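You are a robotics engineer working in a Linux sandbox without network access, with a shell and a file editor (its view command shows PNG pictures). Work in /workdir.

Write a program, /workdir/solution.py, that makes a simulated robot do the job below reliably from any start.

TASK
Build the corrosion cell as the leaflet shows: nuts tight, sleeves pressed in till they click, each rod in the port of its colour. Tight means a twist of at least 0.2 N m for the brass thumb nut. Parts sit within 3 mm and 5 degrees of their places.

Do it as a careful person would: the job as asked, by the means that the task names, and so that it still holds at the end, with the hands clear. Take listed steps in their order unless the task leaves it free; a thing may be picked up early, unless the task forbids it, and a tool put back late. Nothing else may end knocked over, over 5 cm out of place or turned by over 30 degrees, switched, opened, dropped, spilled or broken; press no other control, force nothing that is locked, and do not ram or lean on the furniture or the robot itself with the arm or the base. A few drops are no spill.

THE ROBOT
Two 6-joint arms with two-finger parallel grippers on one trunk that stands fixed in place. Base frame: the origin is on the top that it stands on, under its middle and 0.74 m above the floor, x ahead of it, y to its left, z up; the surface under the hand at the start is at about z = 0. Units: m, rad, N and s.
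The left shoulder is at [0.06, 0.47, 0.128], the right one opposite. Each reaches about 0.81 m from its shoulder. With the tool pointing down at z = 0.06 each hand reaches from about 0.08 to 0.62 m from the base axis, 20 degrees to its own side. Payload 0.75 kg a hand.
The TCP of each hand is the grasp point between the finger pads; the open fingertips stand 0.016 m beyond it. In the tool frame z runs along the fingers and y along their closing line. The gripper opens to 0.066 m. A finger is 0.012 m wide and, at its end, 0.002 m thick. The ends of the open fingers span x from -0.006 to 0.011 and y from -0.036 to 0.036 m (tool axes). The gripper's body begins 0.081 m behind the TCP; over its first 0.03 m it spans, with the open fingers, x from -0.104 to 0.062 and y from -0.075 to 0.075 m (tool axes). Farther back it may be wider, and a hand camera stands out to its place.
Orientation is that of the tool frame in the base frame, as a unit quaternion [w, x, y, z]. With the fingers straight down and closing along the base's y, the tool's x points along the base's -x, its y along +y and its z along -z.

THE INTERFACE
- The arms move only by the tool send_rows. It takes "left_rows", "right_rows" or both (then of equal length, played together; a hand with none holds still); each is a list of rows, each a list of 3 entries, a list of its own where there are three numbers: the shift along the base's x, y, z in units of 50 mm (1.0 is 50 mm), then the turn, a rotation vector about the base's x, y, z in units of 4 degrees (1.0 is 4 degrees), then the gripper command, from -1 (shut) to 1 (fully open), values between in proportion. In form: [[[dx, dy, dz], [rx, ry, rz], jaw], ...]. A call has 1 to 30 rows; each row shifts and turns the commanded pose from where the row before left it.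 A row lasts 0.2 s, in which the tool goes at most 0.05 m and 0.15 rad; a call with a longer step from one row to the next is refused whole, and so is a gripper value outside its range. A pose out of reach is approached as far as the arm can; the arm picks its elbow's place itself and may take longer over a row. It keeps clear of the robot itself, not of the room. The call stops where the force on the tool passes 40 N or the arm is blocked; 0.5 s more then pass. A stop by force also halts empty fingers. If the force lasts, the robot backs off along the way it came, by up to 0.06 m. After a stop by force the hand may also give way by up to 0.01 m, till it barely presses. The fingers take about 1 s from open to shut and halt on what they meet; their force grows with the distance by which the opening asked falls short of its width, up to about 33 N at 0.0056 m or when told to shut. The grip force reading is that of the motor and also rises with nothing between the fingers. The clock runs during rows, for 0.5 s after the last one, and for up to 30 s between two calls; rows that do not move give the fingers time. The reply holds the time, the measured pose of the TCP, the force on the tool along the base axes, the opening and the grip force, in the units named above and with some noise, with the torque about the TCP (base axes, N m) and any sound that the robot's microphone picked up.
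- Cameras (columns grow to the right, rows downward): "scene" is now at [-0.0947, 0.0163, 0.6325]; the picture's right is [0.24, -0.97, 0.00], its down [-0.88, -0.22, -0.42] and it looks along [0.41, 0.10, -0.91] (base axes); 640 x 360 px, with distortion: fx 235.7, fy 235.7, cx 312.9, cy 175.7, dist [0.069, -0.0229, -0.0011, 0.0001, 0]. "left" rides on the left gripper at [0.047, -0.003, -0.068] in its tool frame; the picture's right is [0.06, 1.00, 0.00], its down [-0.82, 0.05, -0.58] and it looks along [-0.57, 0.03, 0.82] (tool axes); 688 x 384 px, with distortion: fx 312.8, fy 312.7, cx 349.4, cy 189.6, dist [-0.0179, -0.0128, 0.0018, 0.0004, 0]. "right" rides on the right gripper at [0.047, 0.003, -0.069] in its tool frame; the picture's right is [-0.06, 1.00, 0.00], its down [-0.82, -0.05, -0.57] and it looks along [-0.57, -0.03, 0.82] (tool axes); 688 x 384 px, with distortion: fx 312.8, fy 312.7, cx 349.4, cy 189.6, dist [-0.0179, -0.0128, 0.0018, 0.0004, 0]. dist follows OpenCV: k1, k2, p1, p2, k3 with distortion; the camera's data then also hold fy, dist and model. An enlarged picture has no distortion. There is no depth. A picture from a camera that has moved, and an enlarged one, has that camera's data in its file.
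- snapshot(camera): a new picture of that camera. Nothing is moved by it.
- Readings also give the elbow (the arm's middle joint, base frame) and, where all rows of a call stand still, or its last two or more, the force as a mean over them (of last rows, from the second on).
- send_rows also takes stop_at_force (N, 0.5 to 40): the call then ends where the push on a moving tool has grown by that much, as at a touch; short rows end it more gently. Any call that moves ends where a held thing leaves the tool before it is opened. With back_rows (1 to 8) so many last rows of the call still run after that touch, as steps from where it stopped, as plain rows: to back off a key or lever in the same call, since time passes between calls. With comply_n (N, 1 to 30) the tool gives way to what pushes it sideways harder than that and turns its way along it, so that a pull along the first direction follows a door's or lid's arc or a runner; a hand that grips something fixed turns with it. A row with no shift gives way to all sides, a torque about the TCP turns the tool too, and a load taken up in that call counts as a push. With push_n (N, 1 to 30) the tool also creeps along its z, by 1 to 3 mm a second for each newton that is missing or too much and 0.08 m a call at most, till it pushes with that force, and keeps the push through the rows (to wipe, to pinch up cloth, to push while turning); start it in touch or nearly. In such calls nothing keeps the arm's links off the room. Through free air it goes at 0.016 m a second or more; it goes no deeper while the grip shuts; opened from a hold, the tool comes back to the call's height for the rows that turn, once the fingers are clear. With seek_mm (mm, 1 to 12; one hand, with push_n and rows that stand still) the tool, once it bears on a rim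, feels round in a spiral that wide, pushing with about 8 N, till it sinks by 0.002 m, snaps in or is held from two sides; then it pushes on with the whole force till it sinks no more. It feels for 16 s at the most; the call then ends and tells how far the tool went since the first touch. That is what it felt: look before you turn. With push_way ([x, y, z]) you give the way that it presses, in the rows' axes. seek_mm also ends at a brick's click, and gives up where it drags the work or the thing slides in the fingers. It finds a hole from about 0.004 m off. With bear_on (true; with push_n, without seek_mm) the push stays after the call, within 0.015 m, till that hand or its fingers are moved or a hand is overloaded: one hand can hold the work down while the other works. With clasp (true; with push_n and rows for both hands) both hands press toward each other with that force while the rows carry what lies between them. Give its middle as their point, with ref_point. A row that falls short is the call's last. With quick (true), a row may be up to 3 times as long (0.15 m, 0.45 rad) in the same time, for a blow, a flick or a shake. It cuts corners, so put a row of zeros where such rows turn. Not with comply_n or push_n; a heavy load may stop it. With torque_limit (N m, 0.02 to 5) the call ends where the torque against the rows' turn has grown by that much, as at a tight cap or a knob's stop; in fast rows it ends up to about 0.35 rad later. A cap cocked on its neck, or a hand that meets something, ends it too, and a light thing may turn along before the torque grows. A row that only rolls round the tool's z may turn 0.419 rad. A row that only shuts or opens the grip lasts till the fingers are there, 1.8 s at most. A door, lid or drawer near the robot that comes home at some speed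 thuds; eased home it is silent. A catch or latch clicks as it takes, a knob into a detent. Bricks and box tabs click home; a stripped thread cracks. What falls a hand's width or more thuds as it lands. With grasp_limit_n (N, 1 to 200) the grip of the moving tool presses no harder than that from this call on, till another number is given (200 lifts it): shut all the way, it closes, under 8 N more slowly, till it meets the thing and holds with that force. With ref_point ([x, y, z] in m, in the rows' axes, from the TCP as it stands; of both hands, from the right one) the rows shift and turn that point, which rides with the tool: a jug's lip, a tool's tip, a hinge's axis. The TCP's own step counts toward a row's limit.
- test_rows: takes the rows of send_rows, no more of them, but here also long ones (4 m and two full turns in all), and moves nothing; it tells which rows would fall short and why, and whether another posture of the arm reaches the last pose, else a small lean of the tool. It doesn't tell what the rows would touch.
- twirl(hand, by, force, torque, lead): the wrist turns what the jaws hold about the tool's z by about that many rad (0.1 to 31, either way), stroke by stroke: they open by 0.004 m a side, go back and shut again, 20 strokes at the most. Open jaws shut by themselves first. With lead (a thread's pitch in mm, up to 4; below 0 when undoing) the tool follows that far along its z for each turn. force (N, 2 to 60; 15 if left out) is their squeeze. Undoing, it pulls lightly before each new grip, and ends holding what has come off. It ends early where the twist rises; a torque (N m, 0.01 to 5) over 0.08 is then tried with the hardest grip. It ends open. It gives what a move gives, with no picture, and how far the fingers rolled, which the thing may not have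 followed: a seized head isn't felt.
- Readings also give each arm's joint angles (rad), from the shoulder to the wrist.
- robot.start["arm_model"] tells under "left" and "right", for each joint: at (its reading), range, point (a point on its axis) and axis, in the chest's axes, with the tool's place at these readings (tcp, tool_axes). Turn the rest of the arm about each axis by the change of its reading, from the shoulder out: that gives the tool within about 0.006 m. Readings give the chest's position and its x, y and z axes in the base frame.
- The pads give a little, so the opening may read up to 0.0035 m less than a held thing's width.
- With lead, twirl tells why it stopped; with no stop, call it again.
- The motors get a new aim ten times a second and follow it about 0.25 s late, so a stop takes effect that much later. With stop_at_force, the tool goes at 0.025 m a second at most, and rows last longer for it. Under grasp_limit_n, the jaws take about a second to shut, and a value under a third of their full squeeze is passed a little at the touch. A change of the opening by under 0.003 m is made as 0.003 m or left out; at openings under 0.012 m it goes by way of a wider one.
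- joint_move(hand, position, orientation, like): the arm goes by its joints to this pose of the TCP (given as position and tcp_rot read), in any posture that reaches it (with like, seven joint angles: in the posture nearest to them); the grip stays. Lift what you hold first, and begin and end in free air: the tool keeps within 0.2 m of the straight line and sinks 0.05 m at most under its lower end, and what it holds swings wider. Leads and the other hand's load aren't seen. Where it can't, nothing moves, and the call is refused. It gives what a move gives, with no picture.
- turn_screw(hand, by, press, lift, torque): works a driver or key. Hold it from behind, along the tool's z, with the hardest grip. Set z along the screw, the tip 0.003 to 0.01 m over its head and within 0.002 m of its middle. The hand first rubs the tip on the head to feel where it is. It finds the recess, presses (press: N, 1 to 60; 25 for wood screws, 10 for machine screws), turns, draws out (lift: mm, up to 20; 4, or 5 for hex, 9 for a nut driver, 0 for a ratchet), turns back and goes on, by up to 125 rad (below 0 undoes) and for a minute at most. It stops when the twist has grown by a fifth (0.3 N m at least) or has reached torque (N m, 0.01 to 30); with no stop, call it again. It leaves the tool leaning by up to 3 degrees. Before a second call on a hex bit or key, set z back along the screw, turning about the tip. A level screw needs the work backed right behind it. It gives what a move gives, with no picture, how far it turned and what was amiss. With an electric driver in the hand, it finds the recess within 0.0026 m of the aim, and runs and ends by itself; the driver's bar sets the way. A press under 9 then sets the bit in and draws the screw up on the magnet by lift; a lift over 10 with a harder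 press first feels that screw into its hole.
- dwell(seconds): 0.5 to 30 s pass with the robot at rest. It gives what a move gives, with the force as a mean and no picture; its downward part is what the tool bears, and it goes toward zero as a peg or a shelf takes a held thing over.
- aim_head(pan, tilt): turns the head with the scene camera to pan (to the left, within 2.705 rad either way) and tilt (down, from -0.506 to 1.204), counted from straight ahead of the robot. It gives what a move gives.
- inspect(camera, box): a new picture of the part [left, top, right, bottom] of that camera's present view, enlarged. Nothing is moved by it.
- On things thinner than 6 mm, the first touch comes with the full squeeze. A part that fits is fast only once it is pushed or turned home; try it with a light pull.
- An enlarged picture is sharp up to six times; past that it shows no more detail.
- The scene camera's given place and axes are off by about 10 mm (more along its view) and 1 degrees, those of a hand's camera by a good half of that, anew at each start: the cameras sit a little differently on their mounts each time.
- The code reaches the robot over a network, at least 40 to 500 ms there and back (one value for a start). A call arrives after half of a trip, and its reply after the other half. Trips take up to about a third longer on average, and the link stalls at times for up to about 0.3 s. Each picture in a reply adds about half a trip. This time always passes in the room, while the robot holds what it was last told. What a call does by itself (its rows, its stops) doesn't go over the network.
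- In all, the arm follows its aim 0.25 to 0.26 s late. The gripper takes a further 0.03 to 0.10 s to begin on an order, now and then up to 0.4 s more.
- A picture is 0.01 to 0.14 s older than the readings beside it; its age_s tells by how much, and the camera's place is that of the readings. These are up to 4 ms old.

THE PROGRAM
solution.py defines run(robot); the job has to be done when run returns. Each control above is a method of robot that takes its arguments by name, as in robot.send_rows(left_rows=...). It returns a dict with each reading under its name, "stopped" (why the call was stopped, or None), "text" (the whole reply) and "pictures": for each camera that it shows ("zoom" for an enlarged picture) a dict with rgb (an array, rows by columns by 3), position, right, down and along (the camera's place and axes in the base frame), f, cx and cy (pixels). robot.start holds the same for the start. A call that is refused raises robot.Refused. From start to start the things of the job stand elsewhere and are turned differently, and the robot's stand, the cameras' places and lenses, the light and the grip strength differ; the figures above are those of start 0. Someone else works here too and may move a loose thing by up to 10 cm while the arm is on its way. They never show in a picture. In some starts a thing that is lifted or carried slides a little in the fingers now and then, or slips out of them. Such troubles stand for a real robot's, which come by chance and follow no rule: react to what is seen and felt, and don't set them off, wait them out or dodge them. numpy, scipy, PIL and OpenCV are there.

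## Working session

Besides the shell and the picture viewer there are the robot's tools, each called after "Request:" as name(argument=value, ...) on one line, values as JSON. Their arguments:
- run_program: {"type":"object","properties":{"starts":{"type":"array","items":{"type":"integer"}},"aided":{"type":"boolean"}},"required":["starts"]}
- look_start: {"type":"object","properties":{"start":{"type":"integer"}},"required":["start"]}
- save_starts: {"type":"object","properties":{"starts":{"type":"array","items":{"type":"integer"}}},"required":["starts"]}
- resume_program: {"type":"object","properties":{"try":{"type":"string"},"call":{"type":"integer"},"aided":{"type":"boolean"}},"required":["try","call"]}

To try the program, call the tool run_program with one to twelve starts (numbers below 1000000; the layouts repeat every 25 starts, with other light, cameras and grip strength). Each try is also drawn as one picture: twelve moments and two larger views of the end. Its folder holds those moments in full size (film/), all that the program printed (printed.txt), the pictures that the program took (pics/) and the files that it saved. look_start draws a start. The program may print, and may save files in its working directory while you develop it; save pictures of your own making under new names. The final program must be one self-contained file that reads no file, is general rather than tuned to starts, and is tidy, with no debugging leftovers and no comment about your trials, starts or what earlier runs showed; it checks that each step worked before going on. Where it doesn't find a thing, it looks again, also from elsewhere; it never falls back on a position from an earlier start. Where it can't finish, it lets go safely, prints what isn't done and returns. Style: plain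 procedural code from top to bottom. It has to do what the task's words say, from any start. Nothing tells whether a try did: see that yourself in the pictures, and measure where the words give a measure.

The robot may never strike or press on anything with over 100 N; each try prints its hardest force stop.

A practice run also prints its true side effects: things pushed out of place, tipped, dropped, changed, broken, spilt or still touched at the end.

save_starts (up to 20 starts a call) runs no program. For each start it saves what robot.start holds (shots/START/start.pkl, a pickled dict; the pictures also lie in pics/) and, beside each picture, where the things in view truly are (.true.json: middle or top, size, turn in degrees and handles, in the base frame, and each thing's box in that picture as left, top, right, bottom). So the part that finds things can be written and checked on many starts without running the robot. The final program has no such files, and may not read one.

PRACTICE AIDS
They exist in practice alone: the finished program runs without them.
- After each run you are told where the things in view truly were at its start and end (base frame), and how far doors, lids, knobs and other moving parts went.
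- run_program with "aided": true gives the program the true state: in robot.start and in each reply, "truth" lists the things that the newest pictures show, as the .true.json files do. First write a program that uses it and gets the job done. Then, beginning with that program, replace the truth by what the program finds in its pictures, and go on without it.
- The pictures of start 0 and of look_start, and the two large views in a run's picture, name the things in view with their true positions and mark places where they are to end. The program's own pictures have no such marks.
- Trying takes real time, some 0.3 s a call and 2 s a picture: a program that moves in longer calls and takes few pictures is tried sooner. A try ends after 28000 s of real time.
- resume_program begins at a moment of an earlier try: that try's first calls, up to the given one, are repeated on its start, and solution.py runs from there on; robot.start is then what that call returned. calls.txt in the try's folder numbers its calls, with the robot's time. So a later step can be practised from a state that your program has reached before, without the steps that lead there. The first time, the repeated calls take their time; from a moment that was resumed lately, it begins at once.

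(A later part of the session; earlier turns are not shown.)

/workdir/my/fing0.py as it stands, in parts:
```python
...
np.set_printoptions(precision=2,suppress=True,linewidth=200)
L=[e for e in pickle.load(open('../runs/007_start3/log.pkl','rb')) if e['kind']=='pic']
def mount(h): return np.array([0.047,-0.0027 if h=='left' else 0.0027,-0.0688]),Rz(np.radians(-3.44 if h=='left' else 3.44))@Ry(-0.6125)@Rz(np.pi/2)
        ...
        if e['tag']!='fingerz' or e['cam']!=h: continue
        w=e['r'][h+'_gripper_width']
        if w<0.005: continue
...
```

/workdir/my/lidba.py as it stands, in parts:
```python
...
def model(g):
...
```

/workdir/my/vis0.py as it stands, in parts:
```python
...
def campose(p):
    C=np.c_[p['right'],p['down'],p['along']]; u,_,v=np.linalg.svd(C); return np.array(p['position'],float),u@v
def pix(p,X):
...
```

```bash
cd /workdir
mkdir -p src; cat > src/a_geometry.py <<'E'
"""Builds the corrosion cell: jar, gasket, lid, thumb nuts, port sleeves and rods.

The scene camera finds the parts roughly. Each hand camera is calibrated against
its own fingers and a large part, and then measures every part and every seat by
fitting a model of its edges. Poses are 4 x 4 matrices in the base frame.
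"""
import math

import cv2
import numpy as np
from scipy.optimize import least_squares
from scipy.spatial.transform import Rotation

MM = 0.001
DEG = math.pi / 180
UP = np.array([0.0, 0.0, 1.0])


# ---------------------------------------------------------------- poses

def rot_y(a):
    c, s = math.cos(a), math.sin(a)
    return np.array([[c, 0, s], [0, 1, 0], [-s, 0, c]])


def rot_z(a):
    c, s = math.cos(a), math.sin(a)
    return np.array([[c, -s, 0], [s, c, 0], [0, 0, 1]])


def rot_exp(w):
    return cv2.Rodrigues(np.array(w, float))[0]


def rot_log(R):
    return Rotation.from_matrix(R).as_rotvec()


def pose(p=(0, 0, 0), R=None):
    T = np.eye(4)
    T[:3, 3] = p
    if R is not None:
        T[:3, :3] = R
    return T


def inverse(T):
    return pose(-T[:3, :3].T @ T[:3, 3], T[:3, :3].T)


def apply(T, points):
    return np.asarray(points) @ T[:3, :3].T + T[:3, 3]


def shifted(T, d):
    return pose(T[:3, 3] + d, T[:3, :3])


def raised(T, height):
    return shifted(T, height * UP)


def nudged(T, x):
    """T shifted by x[:3] and turned by x[3:] in its own axes."""
    return T @ pose(x[:3], rot_exp(x[3:6]))


def difference(A, B):
    """The nudge that takes pose A to pose B."""
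    D = inverse(A) @ B
    return np.r_[D[:3, 3], rot_log(D[:3, :3])]


def upright(x, y, z=0.0, yaw=0.0):
    return pose((x, y, z), rot_z(yaw))


def yaw_of(T):
    return math.atan2(T[1, 0] - T[0, 1], T[0, 0] + T[1, 1])


def tilt_of(T):
    return math.acos(min(1.0, max(-1.0, T[2, 2])))


def wrap(a):
    return (a + math.pi) % (2 * math.pi) - math.pi


def polar(radius, angle):
    return radius * math.cos(angle), radius * math.sin(angle)


def length(v):
    return float(np.linalg.norm(v))


def apart(A, B):
    """Level distance between two poses."""
    return length(A[:2, 3] - B[:2, 3])


# ---------------------------------------------------------------- the arms

SHOULDER = {"left": np.array([0.06, 0.47, 0.128]), "right": np.array([0.06, -0.47, 0.128])}
UPPER_ARM = np.array([0.05955, 0.0, 0.3])
FOREARM = 0.3
HAND = 0.1997
JOINT_LOW = np.array([-3.05, -1.81, 0.2, -3.05, -1.83, -3.05])
JOINT_HIGH = np.array([3.05, 1.22, 3.1, 3.05, 2.199, 3.05])
CAMERA_MOUNT = {
    side: pose((0.047, -0.0027 * s, -0.0688), rot_z(-3.44 * DEG * s) @ rot_y(-0.6125) @ rot_z(math.pi / 2))
    for side, s in (("left", 1), ("right", -1))}


def forward(side, q):
    R = rot_z(q[0]) @ rot_y(q[1])
    p = SHOULDER[side] + R @ UPPER_ARM
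    R = R @ rot_y(q[2])
    p = p + R[:, 2] * FOREARM
    R = R @ rot_z(q[3]) @ rot_y(q[4]) @ rot_z(q[5])
    return pose(p + R[:, 2] * HAND, R)


def backward(side, T):
    """Joint angles for a tool pose, elbow up; None beyond the arm's length."""
    w = T[:3, 3] - T[:3, 2] * HAND - SHOULDER[side]
    upper, crook = length(UPPER_ARM), math.atan2(UPPER_ARM[0], UPPER_ARM[2])
    c = (w @ w - upper ** 2 - FOREARM ** 2) / (2 * upper * FOREARM)
    if abs(c) > 1:
        return None
    bend = math.acos(c)
    waist = math.atan2(w[1], w[0])
    lean = math.atan2(math.hypot(w[0], w[1]), w[2]) - math.atan2(FOREARM * math.sin(bend), upper + FOREARM * c)
    M = (rot_z(waist) @ rot_y(lean + bend)).T @ T[:3, :3]
    return np.array([waist, lean - crook, bend + crook, math.atan2(M[1, 2], M[0, 2]),
                     math.acos(min(1.0, max(-1.0, M[2, 2]))), math.atan2(M[2, 1], -M[2, 0])])


def tool_axes(heading, pitch=0.0):
    """Fingers down, the camera looking toward heading; with pitch the fingertips lead that way."""
    return rot_z(heading) @ rot_y(math.pi - pitch)


def bearing(side, p):
    return math.atan2(p[1] - SHOULDER[side][1], p[0] - SHOULDER[side][0])


E
cat > src/c_vision.py <<'E'
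# ---------------------------------------------------------------- pictures

def given_pose(picture):
    u, _, v = np.linalg.svd(np.c_[picture["right"], picture["down"], picture["along"]])
    return pose(picture["position"], u @ v)


def make_view(picture, camera):
    """A picture with its lens and the pose of its camera."""
    return {"rgb": cv2.GaussianBlur(picture["rgb"].astype(np.float32), (0, 0), 0.7), "camera": camera,
            "f": np.array([picture["f"], picture.get("fy", picture["f"])]),
            "centre": np.array([picture["cx"], picture["cy"]]),
            "dist": np.array(picture.get("dist", np.zeros(5)), float),
            "size": np.array(picture["rgb"].shape[1::-1]), "hidden": None}


def project(view, points):
    """Pixels of points; those far outside the lens's field land far outside the picture."""
    X = (np.asarray(points, float) - view["camera"][:3, 3]) @ view["camera"][:3, :3]
    n = X[..., :2] / np.maximum(X[..., 2:], 0.003)
    x, y, k = n[..., 0], n[..., 1], view["dist"]
    r2 = np.minimum(x * x + y * y, 3.0)
    s = 1 + r2 * (k[0] + r2 * (k[1] + r2 * k[4]))
    xy = np.clip(x * y, -3, 3)
    bent = np.stack([x * s + 2 * k[2] * xy + k[3] * (r2 + 2 * np.minimum(x * x, 3)),
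                     y * s + 2 * k[3] * xy + k[2] * (r2 + 2 * np.minimum(y * y, 3))], -1)
    return np.where(X[..., 2:] > 0.003, view["centre"] + view["f"] * bent, -1e4)


def on_plane(view, pixels, z):
    """Where the rays through these pixels meet the level plane at height z."""
    K = np.array([[view["f"][0], 0, view["centre"][0]], [0, view["f"][1], view["centre"][1]], [0, 0, 1]])
    n = cv2.undistortPoints(np.array(pixels, float).reshape(-1, 1, 2), K, view["dist"]).reshape(-1, 2)
    rays = np.c_[n, np.ones(len(n))] @ view["camera"][:3, :3].T
    eye = view["camera"][:3, 3]
    return eye + rays * ((z - eye[2]) / np.minimum(rays[:, 2], -1e-3))[:, None]


def sample(image, pixels):
    m = np.clip(pixels, -50, 5000).astype(np.float32)
    shape = m.shape[:-1]
    m = m.reshape(-1, shape[-1], 2)
    out = cv2.remap(image, m, None, cv2.INTER_LINEAR, borderMode=cv2.BORDER_REPLICATE)
    return out.reshape(shape + image.shape[2:])


def in_sight(view, pixels, margin=3):
    ok = ((pixels > margin) & (pixels < view["size"] - 1 - margin)).all(-1)
    if view["hidden"] is not None:
        i = np.clip(pixels, 0, view["size"] - 1).astype(int)
        ok &= view["hidden"][i[..., 1], i[..., 0]] == 0
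    return ok


# ---------------------------------------------------------------- fitting edge models
# A model has rims (x, y, z, radius), flanks (x, y, z0, z1, radius) of upright
# cylinders, and solids (x, y, z0, z1, radius) that hide what lies behind them.

def blocked(solids, points, eye):
    """Which points are hidden from the eye by one of these upright cylinders."""
    out = np.zeros(len(points), bool)
    d = eye - points
    dz = np.where(abs(d[:, 2]) < 1e-9, 1e-9, d[:, 2])
    flat = np.maximum((d[:, :2] ** 2).sum(1), 1e-12)
    for x, y, z0, z1, radius in solids:
        a, b = (z0 + 0.3 * MM - points[:, 2]) / dz, (z1 - 0.3 * MM - points[:, 2]) / dz
        first, last = np.maximum(np.minimum(a, b), 0), np.minimum(np.maximum(a, b), 1)
        to = np.array([x, y]) - points[:, :2]
        t = np.clip((to * d[:, :2]).sum(1) / flat, first, np.maximum(first, last))
        out |= (first < last) & (np.linalg.norm(to - t[:, None] * d[:, :2], axis=1) < radius - 0.15 * MM)
    return out


def outline(model, T, view, others=(), spacing=3.0):
    """Visible edge points of a model at pose T: points, tangents (both in its frame) and edge numbers."""
    eye = apply(inverse(T), view["camera"][:3, 3])
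    step = spacing * length(eye - (0, 0, model["middle"])) / view["f"][0]
    points, tangents, numbers = [], [], []
    for x, y, z, radius in model["rims"]:
        a = np.linspace(0, 2 * math.pi, int(np.clip(2 * math.pi * radius / step, 16, 160)), endpoint=False)
        points.append(np.c_[x + radius * np.cos(a), y + radius * np.sin(a), np.full(len(a), z)])
        tangents.append(np.c_[-np.sin(a), np.cos(a), 0 * a])
        numbers.append(np.full(len(a), len(numbers)))
    for x, y, z0, z1, radius in model["flanks"]:
        toward = math.atan2(eye[1] - y, eye[0] - x)
        spread = math.acos(min(1.0, radius / max(math.hypot(eye[0] - x, eye[1] - y), 1e-6)))
        z = np.linspace(z0, z1, int(np.clip((z1 - z0) / step, 4, 30)) if spread > 0.3 else 0)
        both = [np.c_[np.tile(np.add((x, y), polar(radius, toward + s * spread)), (len(z), 1)), z] for s in (1, -1)]
        points.append(np.vstack(both))
        tangents.append(np.repeat([UP, -UP], len(z), axis=0))
        numbers.append(np.full(2 * len(z), len(numbers)))
    points, tangents, numbers = np.vstack(points), np.vstack(tangents), np.concatenate(numbers)
    ok = ~blocked(model["solids"], points, eye) & in_sight(view, project(view, apply(T, points)))
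    for solids, S in others:
        wider = [(x, y, z0 - MM, z1 + MM, r + MM) for x, y, z0, z1, r in solids]
        ok &= ~blocked(wider, apply(inverse(S) @ T, points), apply(inverse(S), view["camera"][:3, 3]))
    return points[ok], tangents[ok], numbers[ok]


def edge_normals(view, T, points, tangents):
    pixels = project(view, apply(T, points))
    along = project(view, apply(T, points + 1e-4 * tangents)) - pixels
    normals = np.c_[along[:, 1], -along[:, 0]]
    return pixels, normals / np.maximum(np.linalg.norm(normals, axis=1), 1e-9)[:, None]


def find_edges(view, pixels, normals, reach):
    """Offset and contrast of the clearest edge near each pixel, along its normal."""
    t = np.arange(-reach - 1, reach + 1.01, 0.5)
    profile = sample(view["rgb"], pixels[:, None] + normals[:, None] * t[:, None])
    level = profile.mean((1, 2))[:, None]
    slope = np.linalg.norm(profile[:, 3:] - profile[:, :-3], axis=2) / np.sqrt(level / 100 + 0.15)
    t = t[:-3] + 0.75
    peak = np.zeros_like(slope)
    peak[:, 1:-1] = slope[:, 1:-1] * (slope[:, 1:-1] >= slope[:, 2:]) * (slope[:, 1:-1] > slope[:, :-2])
    i = np.clip((np.sqrt(peak) / (1 + (t / reach) ** 2)).argmax(1), 1, len(t) - 2)
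    k = np.arange(len(pixels))
    a, b, c = slope[k, i - 1], slope[k, i], slope[k, i + 1]
    return t[i] + 0.25 * np.clip((a - c) / np.minimum(a - 2 * b + c, -1e-6), -1, 1), peak[k, i]


def fit_edges(views, edges_of, guess, doubt, reach, faint=6.0):
    """Moves a pose from the guess till the edges lie on the pictures' edges.

    doubt is the guess's spread along and about its own axes, reach the widest
    search in metres. Returns the pose, the share of edge points that were met
    and the pose's covariance.
    """
    doubt = np.maximum(np.array(doubt, float), 1e-7)
    T, share, weight = guess, 0.0, np.diag(1 / doubt ** 2)
    for part in (1.0, 1.0, 0.6, 0.35, 0.2, 0.1, 0.0, 0.0):
        rows, offsets, trust, scales = [], [], [], []
        for view in views:
            points, tangents = edges_of(T, view)[:2]
            if len(points) < 6:
                continue
            distance = length(apply(T, points.mean(0)) - view["camera"][:3, 3])
            window = max(2.0, part * reach * view["f"][0] / distance)
            pixels, normals = edge_normals(view, T, points, tangents)
            offset, contrast = find_edges(view, pixels, normals, window)
            rows.append(np.stack([((project(view, apply(nudged(T, 1e-5 * e), points)) - pixels) * normals).sum(1)
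                                  for e in np.eye(6)], 1) / 1e-5)
            offsets.append(offset)
            trust.append(np.clip(contrast / faint - 0.5, 0, 1))
            scales.append(np.full(len(points), window / 3))
        if not rows:
            return guess, 0.0, np.diag(doubt ** 2)
        J, offset, trust, scale = np.vstack(rows), *map(np.concatenate, (offsets, trust, scales))
        back, x = difference(T, guess), np.zeros(6)
        for widen in (3, 2, 1, 1, 1):
            w = trust / (1 + ((offset - J @ x) / (scale * widen)) ** 2) ** 2 / (3 * scale) ** 2
            weight = J.T @ (J * w[:, None]) + np.diag(1 / doubt ** 2)
            x = np.linalg.solve(weight, J.T @ (w * offset) + back / doubt ** 2)
        T = nudged(T, x)
        share = float(((abs(offset - J @ x) < 1.0) & (trust > 0.3)).mean()) * min(1.0, len(offset) / 30)
    return T, share, np.linalg.inv(weight)


def fit_model(views, model, guess, doubt, reach, others=()):
    return fit_edges(views, lambda T, view: outline(model, T, view, others), guess, doubt, reach, model["faint"])


E
cat > my/dev.py <<'E'
import sys,pickle,glob,os
for f in sorted(glob.glob('/workdir/src/[a-y]_*.py')): exec(compile(open(f).read(),f,'exec'))
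np.set_printoptions(precision=2,suppress=True,linewidth=200)
def draw(view,items,sc=1,gamma=1.0):
    im=(255*(np.clip(view['rgb'][:,:,::-1],0,255)/255)**gamma).astype(np.uint8); im=cv2.resize(im,None,fx=sc,fy=sc,interpolation=cv2.INTER_CUBIC)
    for k,it in enumerate(items):
        P=apply(it[1],outline(it[0],it[1],view,it[2] if len(it)>2 else (),spacing=6)[0]) if isinstance(it,tuple) else it
        for u in project(view,P):
            if abs(u).max()<3000: cv2.circle(im,tuple(int(v) for v in ((u+0.5)*sc-0.5)*8),6,[(255,0,255),(0,255,255),(255,255,0)][k%3],-1,cv2.LINE_AA,3)
    return im
def sheet(I,cols,name='/workdir/my/a.png',size=None):
    size=size or I[0].shape[1::-1]; I=[cv2.resize(i,size,interpolation=cv2.INTER_AREA) for i in I]
    while len(I)%cols: I.append(np.zeros_like(I[0]))
    cv2.imwrite(name,np.vstack([np.hstack(I[i:i+cols]) for i in range(0,len(I),cols)]))
E
cat > my/meas1.py <<'E'
exec(open('/workdir/my/dev.py').read())
L=[e for e in pickle.load(open('../runs/007_start3/log.pkl','rb')) if e['kind']=='pic']
off=np.array([3.28,-3.26,6.15,0.61,5.11,-23.52])*1e-3; m=np.array([8.9,-3.08,-2.89,-14.18,10.66,-23.4])*1e-3
def V(i):
    p=L[i]['pic']; M=CAMERA_MOUNT['left']; q=backward('left',given_pose(p)@inverse(M))
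    return make_view(p,forward('left',q+off)@pose(M[:3,3]+m[:3],rot_exp(m[3:])@M[:3,:3]))
def geofit(views,mk,g,T,free,reaches=(6,4,3,2,2,2)):
    g=np.array(g,float); Ts=[T]*len(views)
    for it,rc in enumerate(reaches):
        Ts=[fit_model([v],mk(g),t,[.005,.005,.003,.004,.004,.05],0.006 if it==0 else 0.001)[0] for v,t in zip(views,Ts)]
        obs=[]
        for v,t in zip(views,Ts):
            P,Tn,N=outline(mk(g),t,v); u,n=edge_normals(v,t,P,Tn); o,c=find_edges(v,u,n,rc); ok=c>3
            md=mk(g); obs.append((P[ok],N[ok],(u+n*o[:,None])[ok],n[ok],md))
        def res(x):
            md=mk(x[:len(g)]); out=[]
            for k,(v,t,(P,N,u,n,m0)) in enumerate(zip(views,Ts,obs)):
                A=np.array([(e[0],e[1],e[2],e[-1]) for e in m0['rims']+m0['flanks']])[N]; B=np.array([(e[0],e[1],e[2],e[-1]) for e in md['rims']+md['flanks']])[N]
                Q=P.copy(); Q[:,:2]=B[:,:2]+(P[:,:2]-A[:,:2])*(B[:,3]/A[:,3])[:,None]; Q[:,2]+=B[:,2]-A[:,2]
                d=x[len(g)+6*k:len(g)+6*k+6]; t2=nudged(t,d*1e-3)
                out+=[((project(v,apply(t2,Q))-u)*n).sum(1),np.r_[t2[2,3]/1e-3,t2[:2,2]/1e-3/2,d[5]*.01]*3]
            return np.concatenate(out+[(x[:len(g)]-g)*np.where(free,0.1,1e3)])
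        r=least_squares(res,np.r_[g,np.zeros(6*len(views))],loss='soft_l1',f_scale=0.4,max_nfev=15); g=r.x[:len(g)]
        Ts=[nudged(t,d*1e-3) for t,d in zip(Ts,r.x[len(g):].reshape(-1,6))]
    print(g,np.median(abs(r.fun)),[np.r_[t[:3,3]*1000,yaw_of(t)/DEG] for t in Ts]); return g,Ts
def stand(g):
    g=np.array(g)*MM; S=[polar(g[5],a*DEG) for a in (0,125,-125)]
    return dict(middle=0.03,faint=5,rims=[(0,0,g[0],g[1]),(0,0,g[0],g[2]),(0,0,g[7],g[8])]+[(x,y,g[3],g[6]) for x,y in S],flanks=[(x,y,0.02,0.115,g[4]) for x,y in S],solids=[(0,0,0,g[7],0.078)]+[(x,y,0,.119,.004) for x,y in S])
if __name__=='__main__':
    I=[]
    vs=[V(i) for i in (35,37,39,41)]
    g,Ts=geofit(vs,stand,[14,78,51.5,120,4,65,3.3,10,51],upright(0.199,0.012,0,174*DEG),[1,1,1,1,1,1,1,1,1]); I+=[draw(v,[(stand(g),t)],gamma=.7) for v,t in zip(vs[1:3],Ts[1:3])]
    def gasket(g):
        g=np.array(g)*MM; return dict(middle=0.01,faint=5,rims=[(0,0,g[0],g[1]),(0,0,g[0],g[2]),(0,0,g[3],g[4])],flanks=[],solids=[(0,0,0,.004,.055)])
    vs=[V(i) for i in (27,29)]
    g,Ts=geofit(vs,gasket,[11,56,43,0,55.5],upright(0.363,0.077),[1,1,1,0,1]); I+=[draw(v,[(gasket(g),t)],gamma=.7) for v,t in zip(vs,Ts)]
    def jar(g):
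        g=np.array(g)*MM; return dict(middle=0.04,faint=3,rims=[(0,0,g[0],g[1]),(0,0,g[0],g[2]),(0,0,0,g[1]),(0,0,g[3],g[2])],flanks=[(0,0,0.005,0.08,g[1])],solids=[])
    vs=[V(i) for i in (31,33)]
    g,Ts=geofit(vs,jar,[82,50,47,3],upright(0.191,0.175),[1,1,1,1]); I+=[draw(v,[(jar(g),t)],gamma=.7) for v,t in zip(vs,Ts)]
    sheet(I,2)
E
cd my; time python3 meas1.py
```

```text
[ 15.34  77.2   51.89 119.98   3.91  64.71   2.96  12.17  51.3 ] 0.17185694216801525 [array([200.08,  12.88,  -0.  , 174.1 ]), array([200.21,  12.58,  -0.07, 174.17]), array([199.68,  12.8 ,   0.12, 174.14]), array([200.23,  12.4 ,  -0.02, 174.14])]
[10.9  55.81 43.82  0.   55.74] 0.28475149549748063 [array([364.95,  78.1 ,   0.51,   0.01]), array([364.19,  78.03,  -0.06,  -0.13])]
[81.23 50.02 47.09  3.07] 0.3044110320952007 [array([191.24, 175.24,   2.85,  -0.02]), array([191.26, 174.97,  -0.17,  -0.03])]
real	0m5.149s
user	0m8.231s
sys	0m0.227s
```

View /workdir/my/a.png

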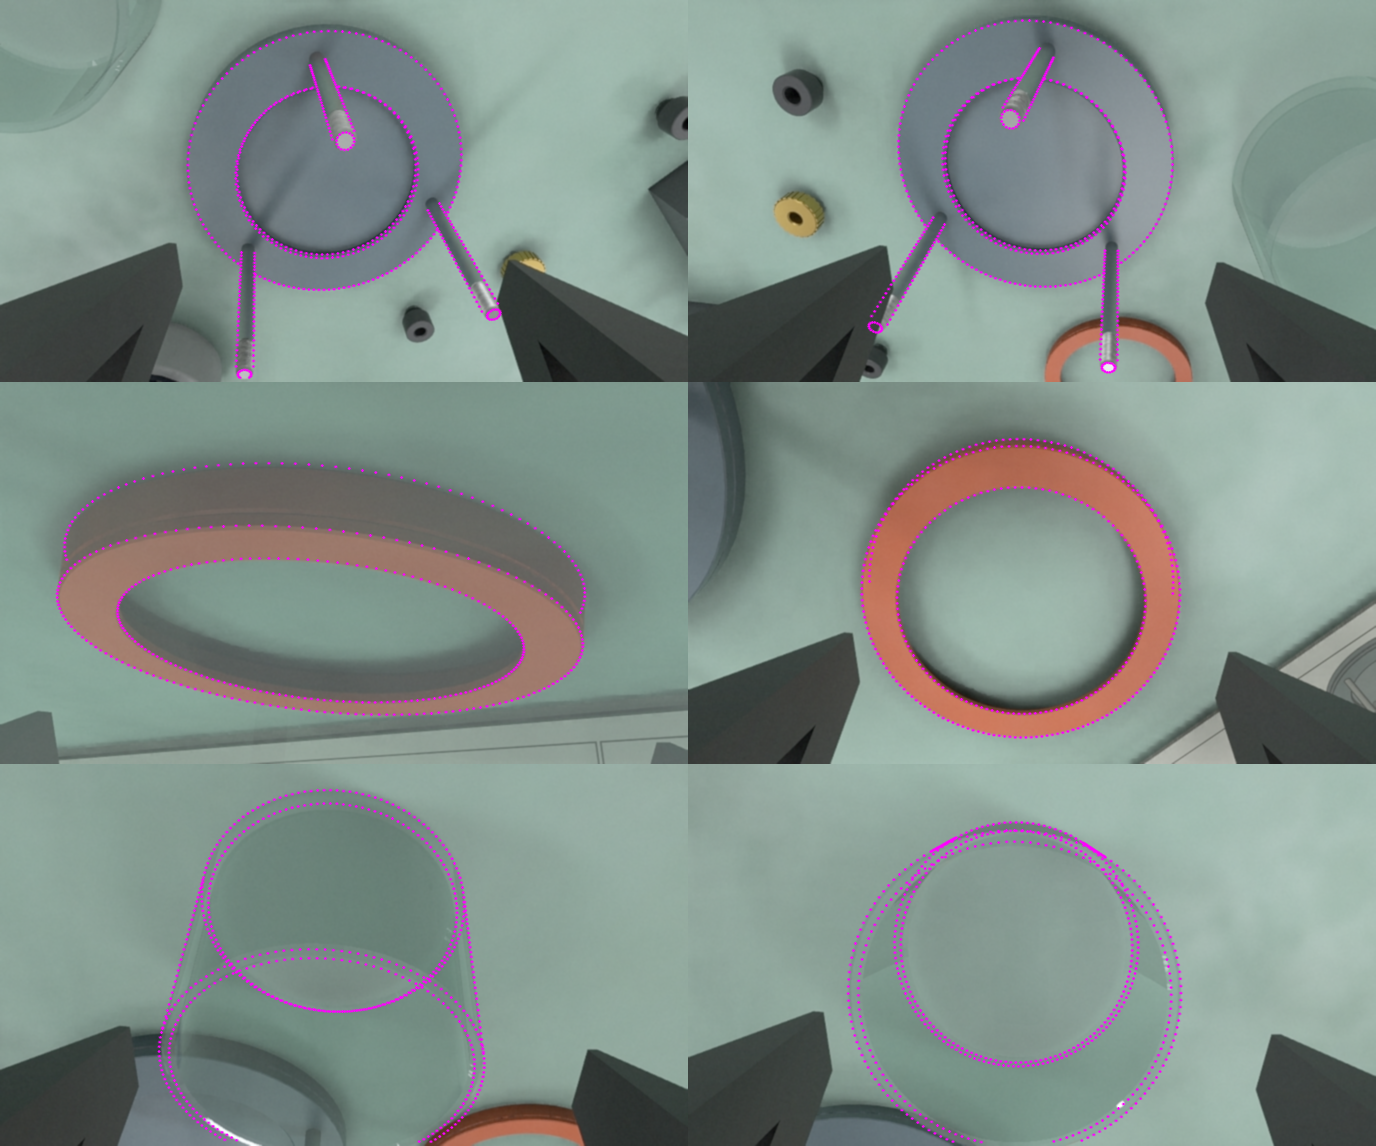

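```bash
cd /workdir
cat > my/fing1.py <<'E'
exec(open('/workdir/my/dev.py').read())
L=[e for e in pickle.load(open('../runs/007_start3/log.pkl','rb')) if e['kind']=='pic' and e['tag'] in('finger','fingerz') and e['r'][e['cam']+'_gripper_width']>0.005]
def lines(g):
    g=np.array(g)*MM
    near=[(0.0075,g[0],0.016),(g[1],g[2],0.004),(g[3],g[4],-0.008),(g[5],g[6],-0.020)]
    inner=[(0.0075,g[7],0.016),(-0.0025,g[7],0.016),(g[8],g[9],-0.004),(g[10],g[11],-0.03)]
    return [np.array(near),np.array(inner)]
def edges(g,w):
    P=[];T=[]
    for s in(1,-1):
        for l in lines(g):
            l=(l+[0,w/2,0])*[1,s,1]
            for a,b in zip(l,l[1:]):
                t=np.linspace(.1,.9,10)[:,None]; P.append(a+(b-a)*t); T.append(np.tile((b-a)/length(b-a),(10,1)))
    return np.vstack(P),np.vstack(T)
g=np.array([1,11,4.5,14,8,17,11.5,0.1,-8,0.5,-15,1.])
T={'left':pose([-0.010,0.0006,0.0027]),'right':pose([-0.0046,0.0002,0.009])}
vs=[make_view(e['pic'],CAMERA_MOUNT[e['cam']]) for e in L]; W=[e['r'][e['cam']+'_gripper_width'] for e in L]
for rc in (20,12,8,5,3,2,2):
    obs=[]
    for e,v,w in zip(L,vs,W):
        P,Tn=edges(g,w); u,n=edge_normals(v,T[e['cam']],P,Tn); o,c=find_edges(v,u,n,rc); obs.append((u+n*o[:,None],n,(c>15)&in_sight(v,u)))
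    def res(x):
        out=[]
        for e,v,w,(u,n,ok) in zip(L,vs,W,obs):
            d=x[12:18] if e['cam']=='left' else x[18:]
            out.append(((project(v,apply(nudged(T[e['cam']],d*1e-3),edges(x[:12],w)[0]))-u)*n).sum(1)[ok])
        return np.concatenate(out+[(x[:12]-g)*0.05]+[rot_log(nudged(T[h],d*1e-3)[:3,:3])*100 for h,d in (('left',x[12:18]),('right',x[18:]))])
    r=least_squares(res,np.r_[g,np.zeros(12)],loss='soft_l1',f_scale=0.5); g=r.x[:12]
    T={'left':nudged(T['left'],r.x[12:18]*1e-3),'right':nudged(T['right'],r.x[18:]*1e-3)}
    print(g,np.median(abs(r.fun)),[np.r_[t[:3,3]*1e3,rot_log(t[:3,:3])/DEG] for t in T.values()])
sheet([draw(vs[i],[apply(T[L[i]['cam']],edges(g,W[i])[0])]) for i in (0,7,10,17)],2)
E
cd my; python3 fing1.py
```

```text
[  1.67  10.1    6.22  12.43  11.21  15.05  15.88  -0.07  -9.54   1.77 -18.96   4.29] 0.23440349256961213 [array([-9.36,  0.82,  2.39,  0.53, -0.86,  0.07]), array([-4.27,  0.03,  9.2 , -0.21, -0.4 ,  0.09])]
[  1.72   9.9    7.08  12.39  12.36  14.92  17.59  -0.08  -9.44   1.89 -18.81   4.6 ] 0.21094705062657548 [array([-9.52,  0.88,  2.33,  0.74, -0.25,  0.16]), array([-4.44,  0.01,  9.16, -0.29,  0.19,  0.08])]
[  1.72   9.89   7.21  12.41  12.47  14.9   17.8   -0.08  -9.41   1.89 -18.74   4.61] 0.2107628784379158 [array([-9.56,  0.89,  2.33,  0.76, -0.14,  0.17]), array([-4.47,  0.  ,  9.16, -0.3 ,  0.29,  0.07])]
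[  1.73   9.9    7.2   12.41  12.47  14.91  17.79  -0.08  -9.4    1.89 -18.73   4.61] 0.20899095690432157 [array([-9.56,  0.89,  2.33,  0.76, -0.14,  0.17]), array([-4.48,  0.  ,  9.16, -0.3 ,  0.3 ,  0.07])]
[  1.73   9.9    7.2   12.42  12.47  14.91  17.79  -0.08  -9.4    1.89 -18.71   4.6 ] 0.21021767771109967 [array([-9.56,  0.89,  2.33,  0.76, -0.13,  0.17]), array([-4.48,  0.  ,  9.16, -0.3 ,  0.3 ,  0.07])]
[  1.73   9.9    7.2   12.41  12.47  14.91  17.79  -0.08  -9.4    1.89 -18.73   4.61] 0.20886204584927387 [array([-9.56,  0.89,  2.33,  0.76, -0.14,  0.18]), array([-4.48,  0.  ,  9.16, -0.3 ,  0.29,  0.07])]
[  1.73   9.9    7.2   12.42  12.47  14.91  17.79  -0.08  -9.41   1.89 -18.71   4.6 ] 0.21051879179735844 [array([-9.56,  0.89,  2.33,  0.76, -0.14,  0.17]), array([-4.47,  0.  ,  9.16, -0.3 ,  0.3 ,  0.07])]
```

View /workdir/my/a.png

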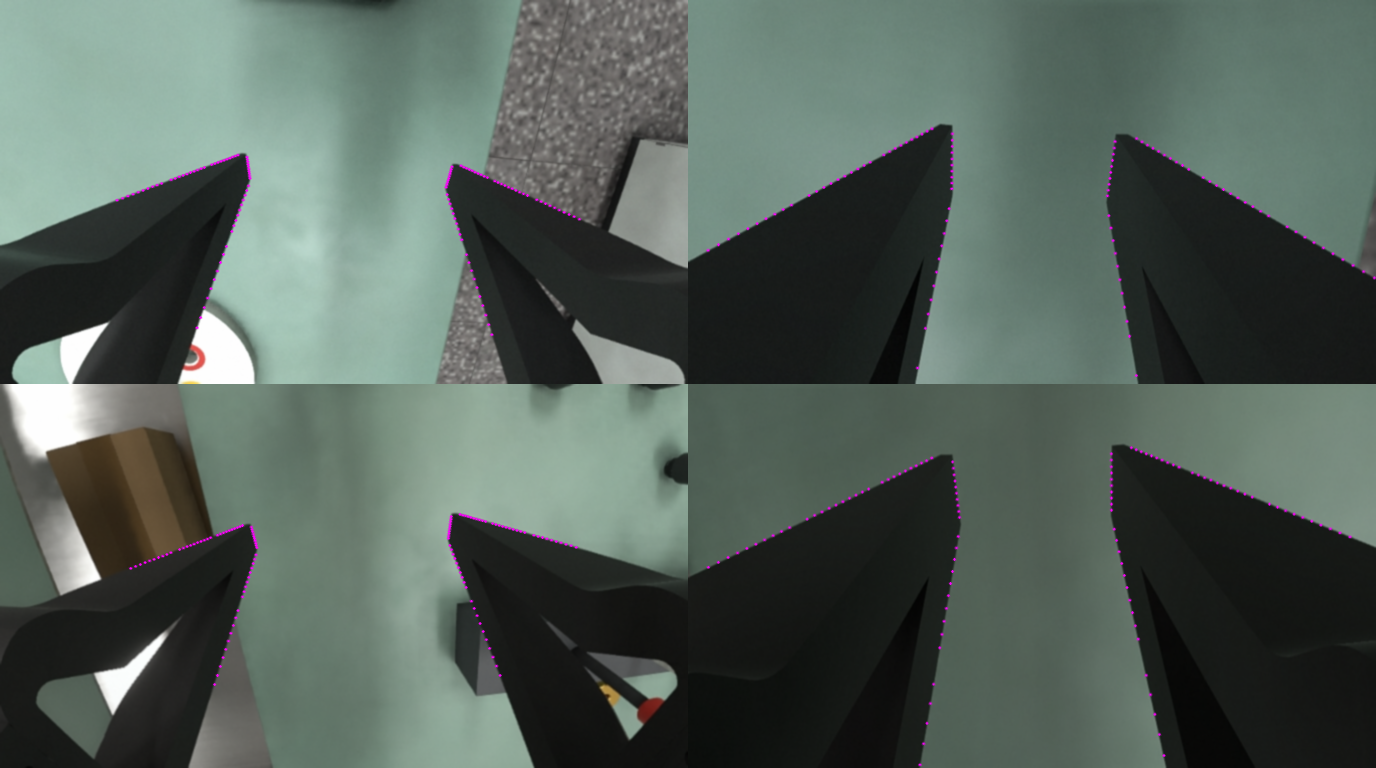

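```bash
cd /workdir
cat > my/meas2.py <<'E'
exec(open('/workdir/my/meas1.py').read().split("if __name__")[0])
def box(x0,x1,y0,y1,z0,z1,n=12):
    c=np.array([[x,y,z] for x in(x0,x1) for y in(y0,y1) for z in(z0,z1)]); t=np.linspace(0,1,n)[:,None]
    return np.vstack([c[i]+(c[j]-c[i])*t for i in range(8) for j in range(i) if bin(i^j).count('1')==1])
B=np.vstack([box(-26,26,-72,72,-92,-66),box(-25,32,-25,25,-150,-92),box(47,65,-9,9,-88,-70,4),box(-104,-55,-24,24,-148,-100),box(-22,26,38,58,-66,-48,5),box(-35,35,-35,35,-225,-150)])*MM
I=[]
for i in (55,56,57):
    v=V(i); r=L[i]['r']; T=forward('right',np.array(r['right_joint angles'])[[0,1,3,4,5,6]])
    tip=np.array([[x,y,.016] for x in(-.0025,.0075) for y in(-.033,.033)])
    im=draw(v,[apply(T,B),apply(T,tip)],4,.55); I.append(cv2.rotate(im[440:1080,1040:1640],cv2.ROTATE_180))
sheet(I,3,size=(500,533))
v=make_view(L[58]['pic'],given_pose(L[58]['pic']))
cv2.imwrite('b.png',draw(v,[np.zeros((1,3))],2.2,0.7))
E
cd my; python3 meas2.py
```

```text
(no output)
```

View /workdir/my/a.png

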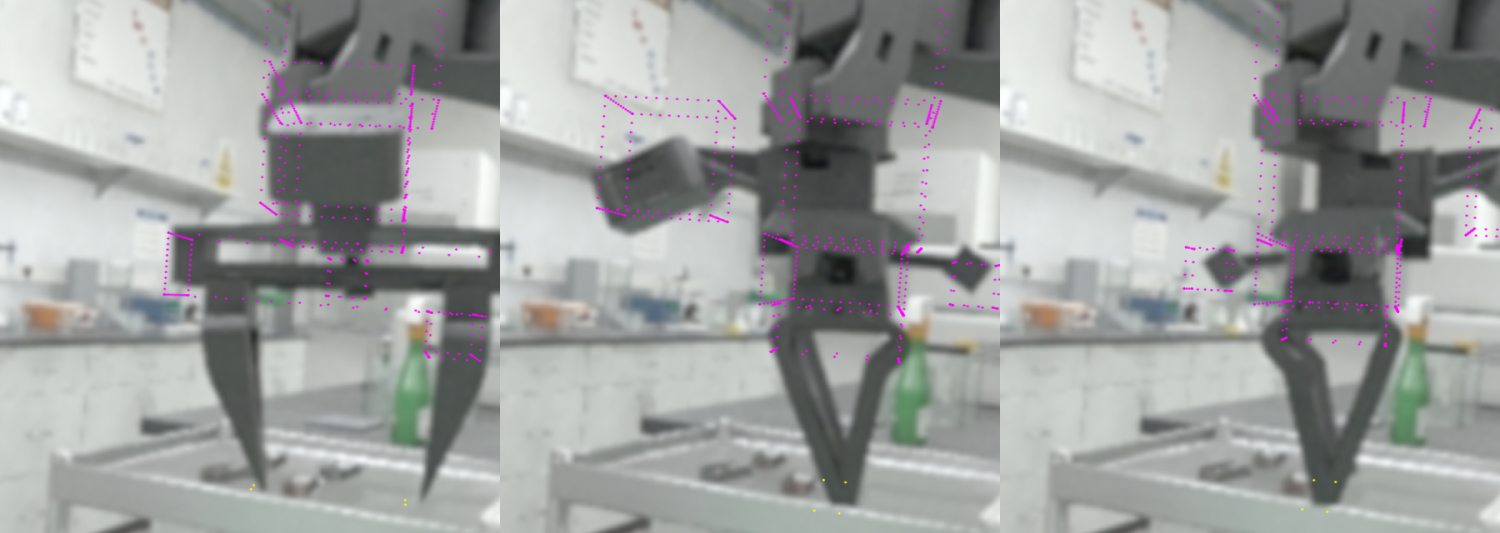

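View /workdir/my/b.png

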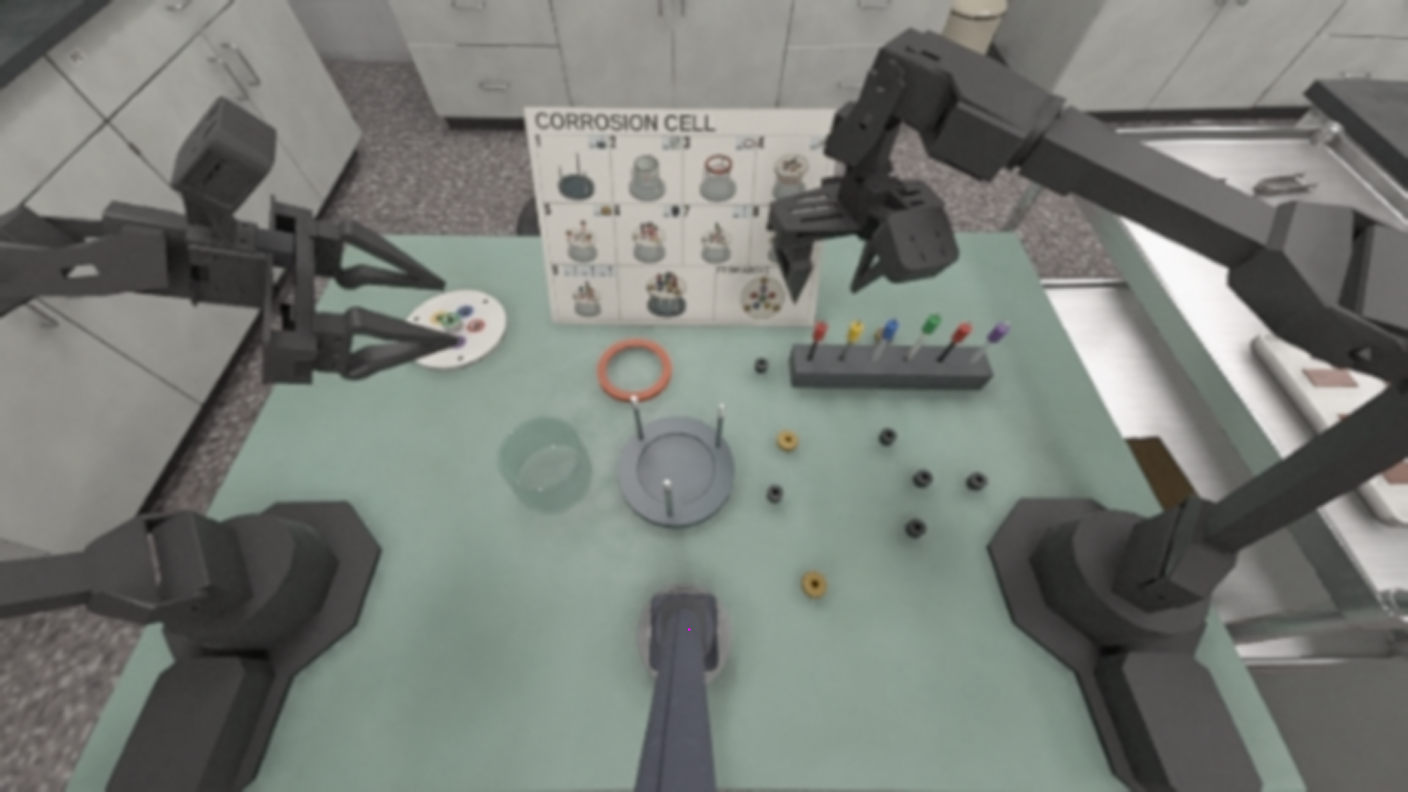

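```bash
cd /workdir/my; cat > meas3.py <<'E'
exec(open('/workdir/my/meas1.py').read().split("if __name__")[0])
np.set_printoptions(precision=3)
v=make_view(L[58]['pic'],given_pose(L[58]['pic']))
u=lambda *a:(np.array(a,float)+0.5)/2.2-0.5
# scene camera correction from known things
kn=[((635,369),(0.365,0.076,0.011)),((787,438),(0.241,-0.142,0.015)),((815,583),(0.055,-0.152,0.015)),((761,362),(0.366,-0.116,0.023)),((916,525),(0.119,-0.283,0.023)),((923,476),(0.184,-0.309,0.023)),((676,467),(0.201,0.011,0.015)),((667,483),(0.136,0.018,0.12)),((456,327),(0.446,0.364,0.010))]
C0=v['camera']
def res(x):
    v['camera']=nudged(C0,x); return np.r_[(project(v,[k[1] for k in kn])-u(*[k[0] for k in kn])).ravel(),x[:3]/0.01*.3,x[3:]/0.017*.3]
r=least_squares(res,np.zeros(6)); print(r.x,r.fun); res(r.x)
print('leaflet bottom',on_plane(v,u((551,324),(816,327)),0.003))
for z in(0.2,0.22,0.24,0.26,0.28,0.3): print(z,on_plane(v,u((525,107)),z))
print('rack bottom',on_plane(v,u((792,387),(980,389)),0))
for z in(0.035,0.04,0.045,0.05): print(z,on_plane(v,u((790,346),(985,346),(792,367),(991,368)),z).ravel())
print('base',on_plane(v,u((988,548),(1018,499),(1090,497),(1015,620)),0.015))
print('mast',on_plane(v,u((640,635),(731,635),(685,586)),0.01))
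import json
for s in range(20):
    d=pickle.load(open(f'../shots/{s}/start.pkl','rb')); print(s,d['left_position'],d['right_position'],d['left_joint angles'],d['right_joint angles'])
E
python3 meas3.py; python3 - <<'E'
import cv2,numpy as np
a=[cv2.imread(f'/workdir/my/m{k}.png') for k in (6,12)]
cv2.imwrite('/workdir/my/a.png',cv2.resize(np.hstack(a),None,fx=0.72,fy=0.72,interpolation=cv2.INTER_AREA))
E
```

```text
[ 0.007 -0.007  0.002  0.    -0.001  0.006] [-0.189 -0.333  0.126  0.569 -0.357 -0.489  0.239  0.124 -0.012  0.294  0.221 -0.156  0.159 -0.126  0.062 -0.077 -0.23   0.285  0.197 -0.217  0.059  0.005 -0.01   0.104]
leaflet bottom [[ 0.459  0.217  0.003]
 [ 0.449 -0.213  0.003]]
0.2 [[0.73  0.246 0.2  ]]
0.22 [[0.694 0.235 0.22 ]]
0.24 [[0.658 0.224 0.24 ]]
0.26 [[0.621 0.212 0.26 ]]
0.28 [[0.585 0.201 0.28 ]]
0.3 [[0.549 0.189 0.3  ]]
rack bottom [[ 0.336 -0.162  0.   ]
 [ 0.33  -0.436  0.   ]]
0.035 [ 0.387 -0.159  0.035  0.383 -0.443  0.035  0.349 -0.158  0.035  0.344 -0.439  0.035]
0.04 [ 0.383 -0.158  0.04   0.379 -0.44   0.04   0.345 -0.156  0.04   0.34  -0.436  0.04 ]
0.045 [ 0.379 -0.156  0.045  0.375 -0.436  0.045  0.342 -0.155  0.045  0.337 -0.432  0.045]
0.05 [ 0.376 -0.155  0.05   0.372 -0.432  0.05   0.338 -0.154  0.05   0.333 -0.429  0.05 ]
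base [[ 0.095 -0.364  0.015]
 [ 0.156 -0.421  0.015]
 [ 0.159 -0.509  0.015]
 [ 0.017 -0.367  0.015]]
mast [[ 0.001  0.05   0.01 ]
 [ 0.    -0.052  0.01 ]
 [ 0.052 -0.     0.01 ]]
0 [0.2883, 0.0054, 0.2246] [0.2664, -0.3614, 0.3517] [1.114, 0.714, 0.0, 0.489, 0.002, 1.958, 1.108] [0.485, -0.325, 0.0, 1.484, 0.0, 1.993, 0.485]
1 [0.3957, 0.4692, 0.2037] [0.273, -0.3174, 0.3458] [0.002, -0.066, 0.0, 1.731, -0.002, 1.491, 0.002] [0.623, -0.241, 0.0, 1.429, 0.0, 1.967, 0.62]
2 [0.3973, 0.4691, 0.2903] [0.3888, -0.4173, 0.296] [0.003, -0.047, 0.0, 1.417, -0.002, 1.784, 0.002] [0.161, -0.054, 0.0, 1.408, -0.002, 1.803, 0.157]
3 [0.3967, 0.4694, 0.2814] [0.2718, -0.3922, 0.2871] [0.002, -0.052, 0.0, 1.454, -0.002, 1.754, -0.003] [0.353, -0.414, 0.0, 1.782, -0.002, 1.785, 0.351]
4 [0.3974, 0.4692, 0.3038] [0.3406, -0.372, 0.3095] [0.003, -0.035, 0.0, 1.358, -0.002, 1.833, 0.002] [0.337, -0.164, 0.0, 1.48, 0.0, 1.84, 0.335]
5 [0.3974, 0.4693, 0.2887] [0.3262, -0.3594, 0.2937] [0.003, -0.045, 0.0, 1.422, -0.002, 1.78, 0.002] [0.394, -0.204, 0.0, 1.576, -0.002, 1.784, 0.393]
6 [0.3953, 0.4695, 0.2036] [0.3236, -0.485, 0.3561] [0.002, -0.066, 0.0, 1.731, -0.002, 1.491, -0.003] [-0.054, -0.22, 0.0, 1.372, -0.002, 2.004, -0.054]
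7 [0.3967, 0.4695, 0.272] [0.3278, -0.3384, 0.2751] [0.002, -0.058, 0.0, 1.494, -0.002, 1.719, 0.002] [0.459, -0.183, 0.0, 1.616, -0.002, 1.721, 0.456]
8 [0.3509, 0.0414, 0.2249] [0.2786, -0.3125, 0.3379] [0.974, 0.717, 0.0, 0.48, 0.0, 1.962, 0.97] [0.625, -0.227, 0.0, 1.443, 0.0, 1.939, 0.623]
9 [0.3947, 0.4696, 0.203] [0.2913, -0.4112, 0.3302] [0.003, -0.068, 0.0, 1.735, -0.003, 1.491, 0.002] [0.25, -0.335, 0.0, 1.569, 0.0, 1.92, 0.248]
10 [0.2882, 0.0021, 0.2249] [0.2841, -0.3075, 0.3422] [1.117, 0.752, 0.0, 0.414, 0.0, 1.993, 1.11] [0.628, -0.197, 0.0, 1.4, 0.0, 1.951, 0.625]
11 [0.3967, 0.4692, 0.2812] [0.3669, -0.4555, 0.2872] [0.003, -0.052, 0.0, 1.456, -0.002, 1.754, 0.002] [0.049, -0.147, 0.0, 1.538, -0.003, 1.765, 0.047]
12 [0.2879, 0.0144, 0.2246] [0.3985, -0.3954, 0.2738] [1.107, 0.641, 0.0, 0.62, 0.002, 1.899, 1.1] [0.218, -0.024, 0.0, 1.447, 0.0, 1.731, 0.216]
13 [0.3968, 0.4707, 0.2702] [0.3982, -0.3541, 0.2751] [-0.003, -0.059, 0.0, 1.501, 0.002, 1.714, -0.003] [0.33, 0.016, 0.0, 1.395, 0.0, 1.745, 0.326]
14 [0.3969, 0.4695, 0.2796] [0.2621, -0.371, 0.2859] [0.002, -0.052, 0.0, 1.461, -0.002, 1.749, 0.002] [0.454, -0.415, 0.0, 1.787, 0.003, 1.78, 0.454]
15 [0.3958, 0.4693, 0.2034] [0.3012, -0.2903, 0.3163] [0.003, -0.066, 0.0, 1.731, -0.002, 1.491, 0.002] [0.641, -0.147, 0.0, 1.44, -0.002, 1.862, 0.637]
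16 [0.3955, 0.4702, 0.2033] [0.3051, -0.3694, 0.3422] [-0.002, -0.066, 0.0, 1.731, 0.002, 1.491, -0.003] [0.391, -0.236, 0.0, 1.436, -0.002, 1.953, 0.387]
17 [0.3961, 0.469, 0.251] [0.3496, -0.4495, 0.2565] [0.003, -0.066, 0.0, 1.573, -0.002, 1.651, 0.002] [0.072, -0.215, 0.0, 1.71, 0.0, 1.66, 0.072]
18 [0.396, 0.4704, 0.2038] [0.2923, -0.3593, 0.3407] [-0.003, -0.066, 0.0, 1.731, 0.002, 1.489, -0.003] [0.445, -0.264, 0.0, 1.47, 0.0, 1.948, 0.445]
19 [0.3965, 0.4705, 0.2601] [0.36, -0.3841, 0.2661] [-0.002, -0.063, 0.0, 1.538, 0.0, 1.682, -0.003] [0.281, -0.141, 0.0, 1.604, -0.002, 1.695, 0.279]
```

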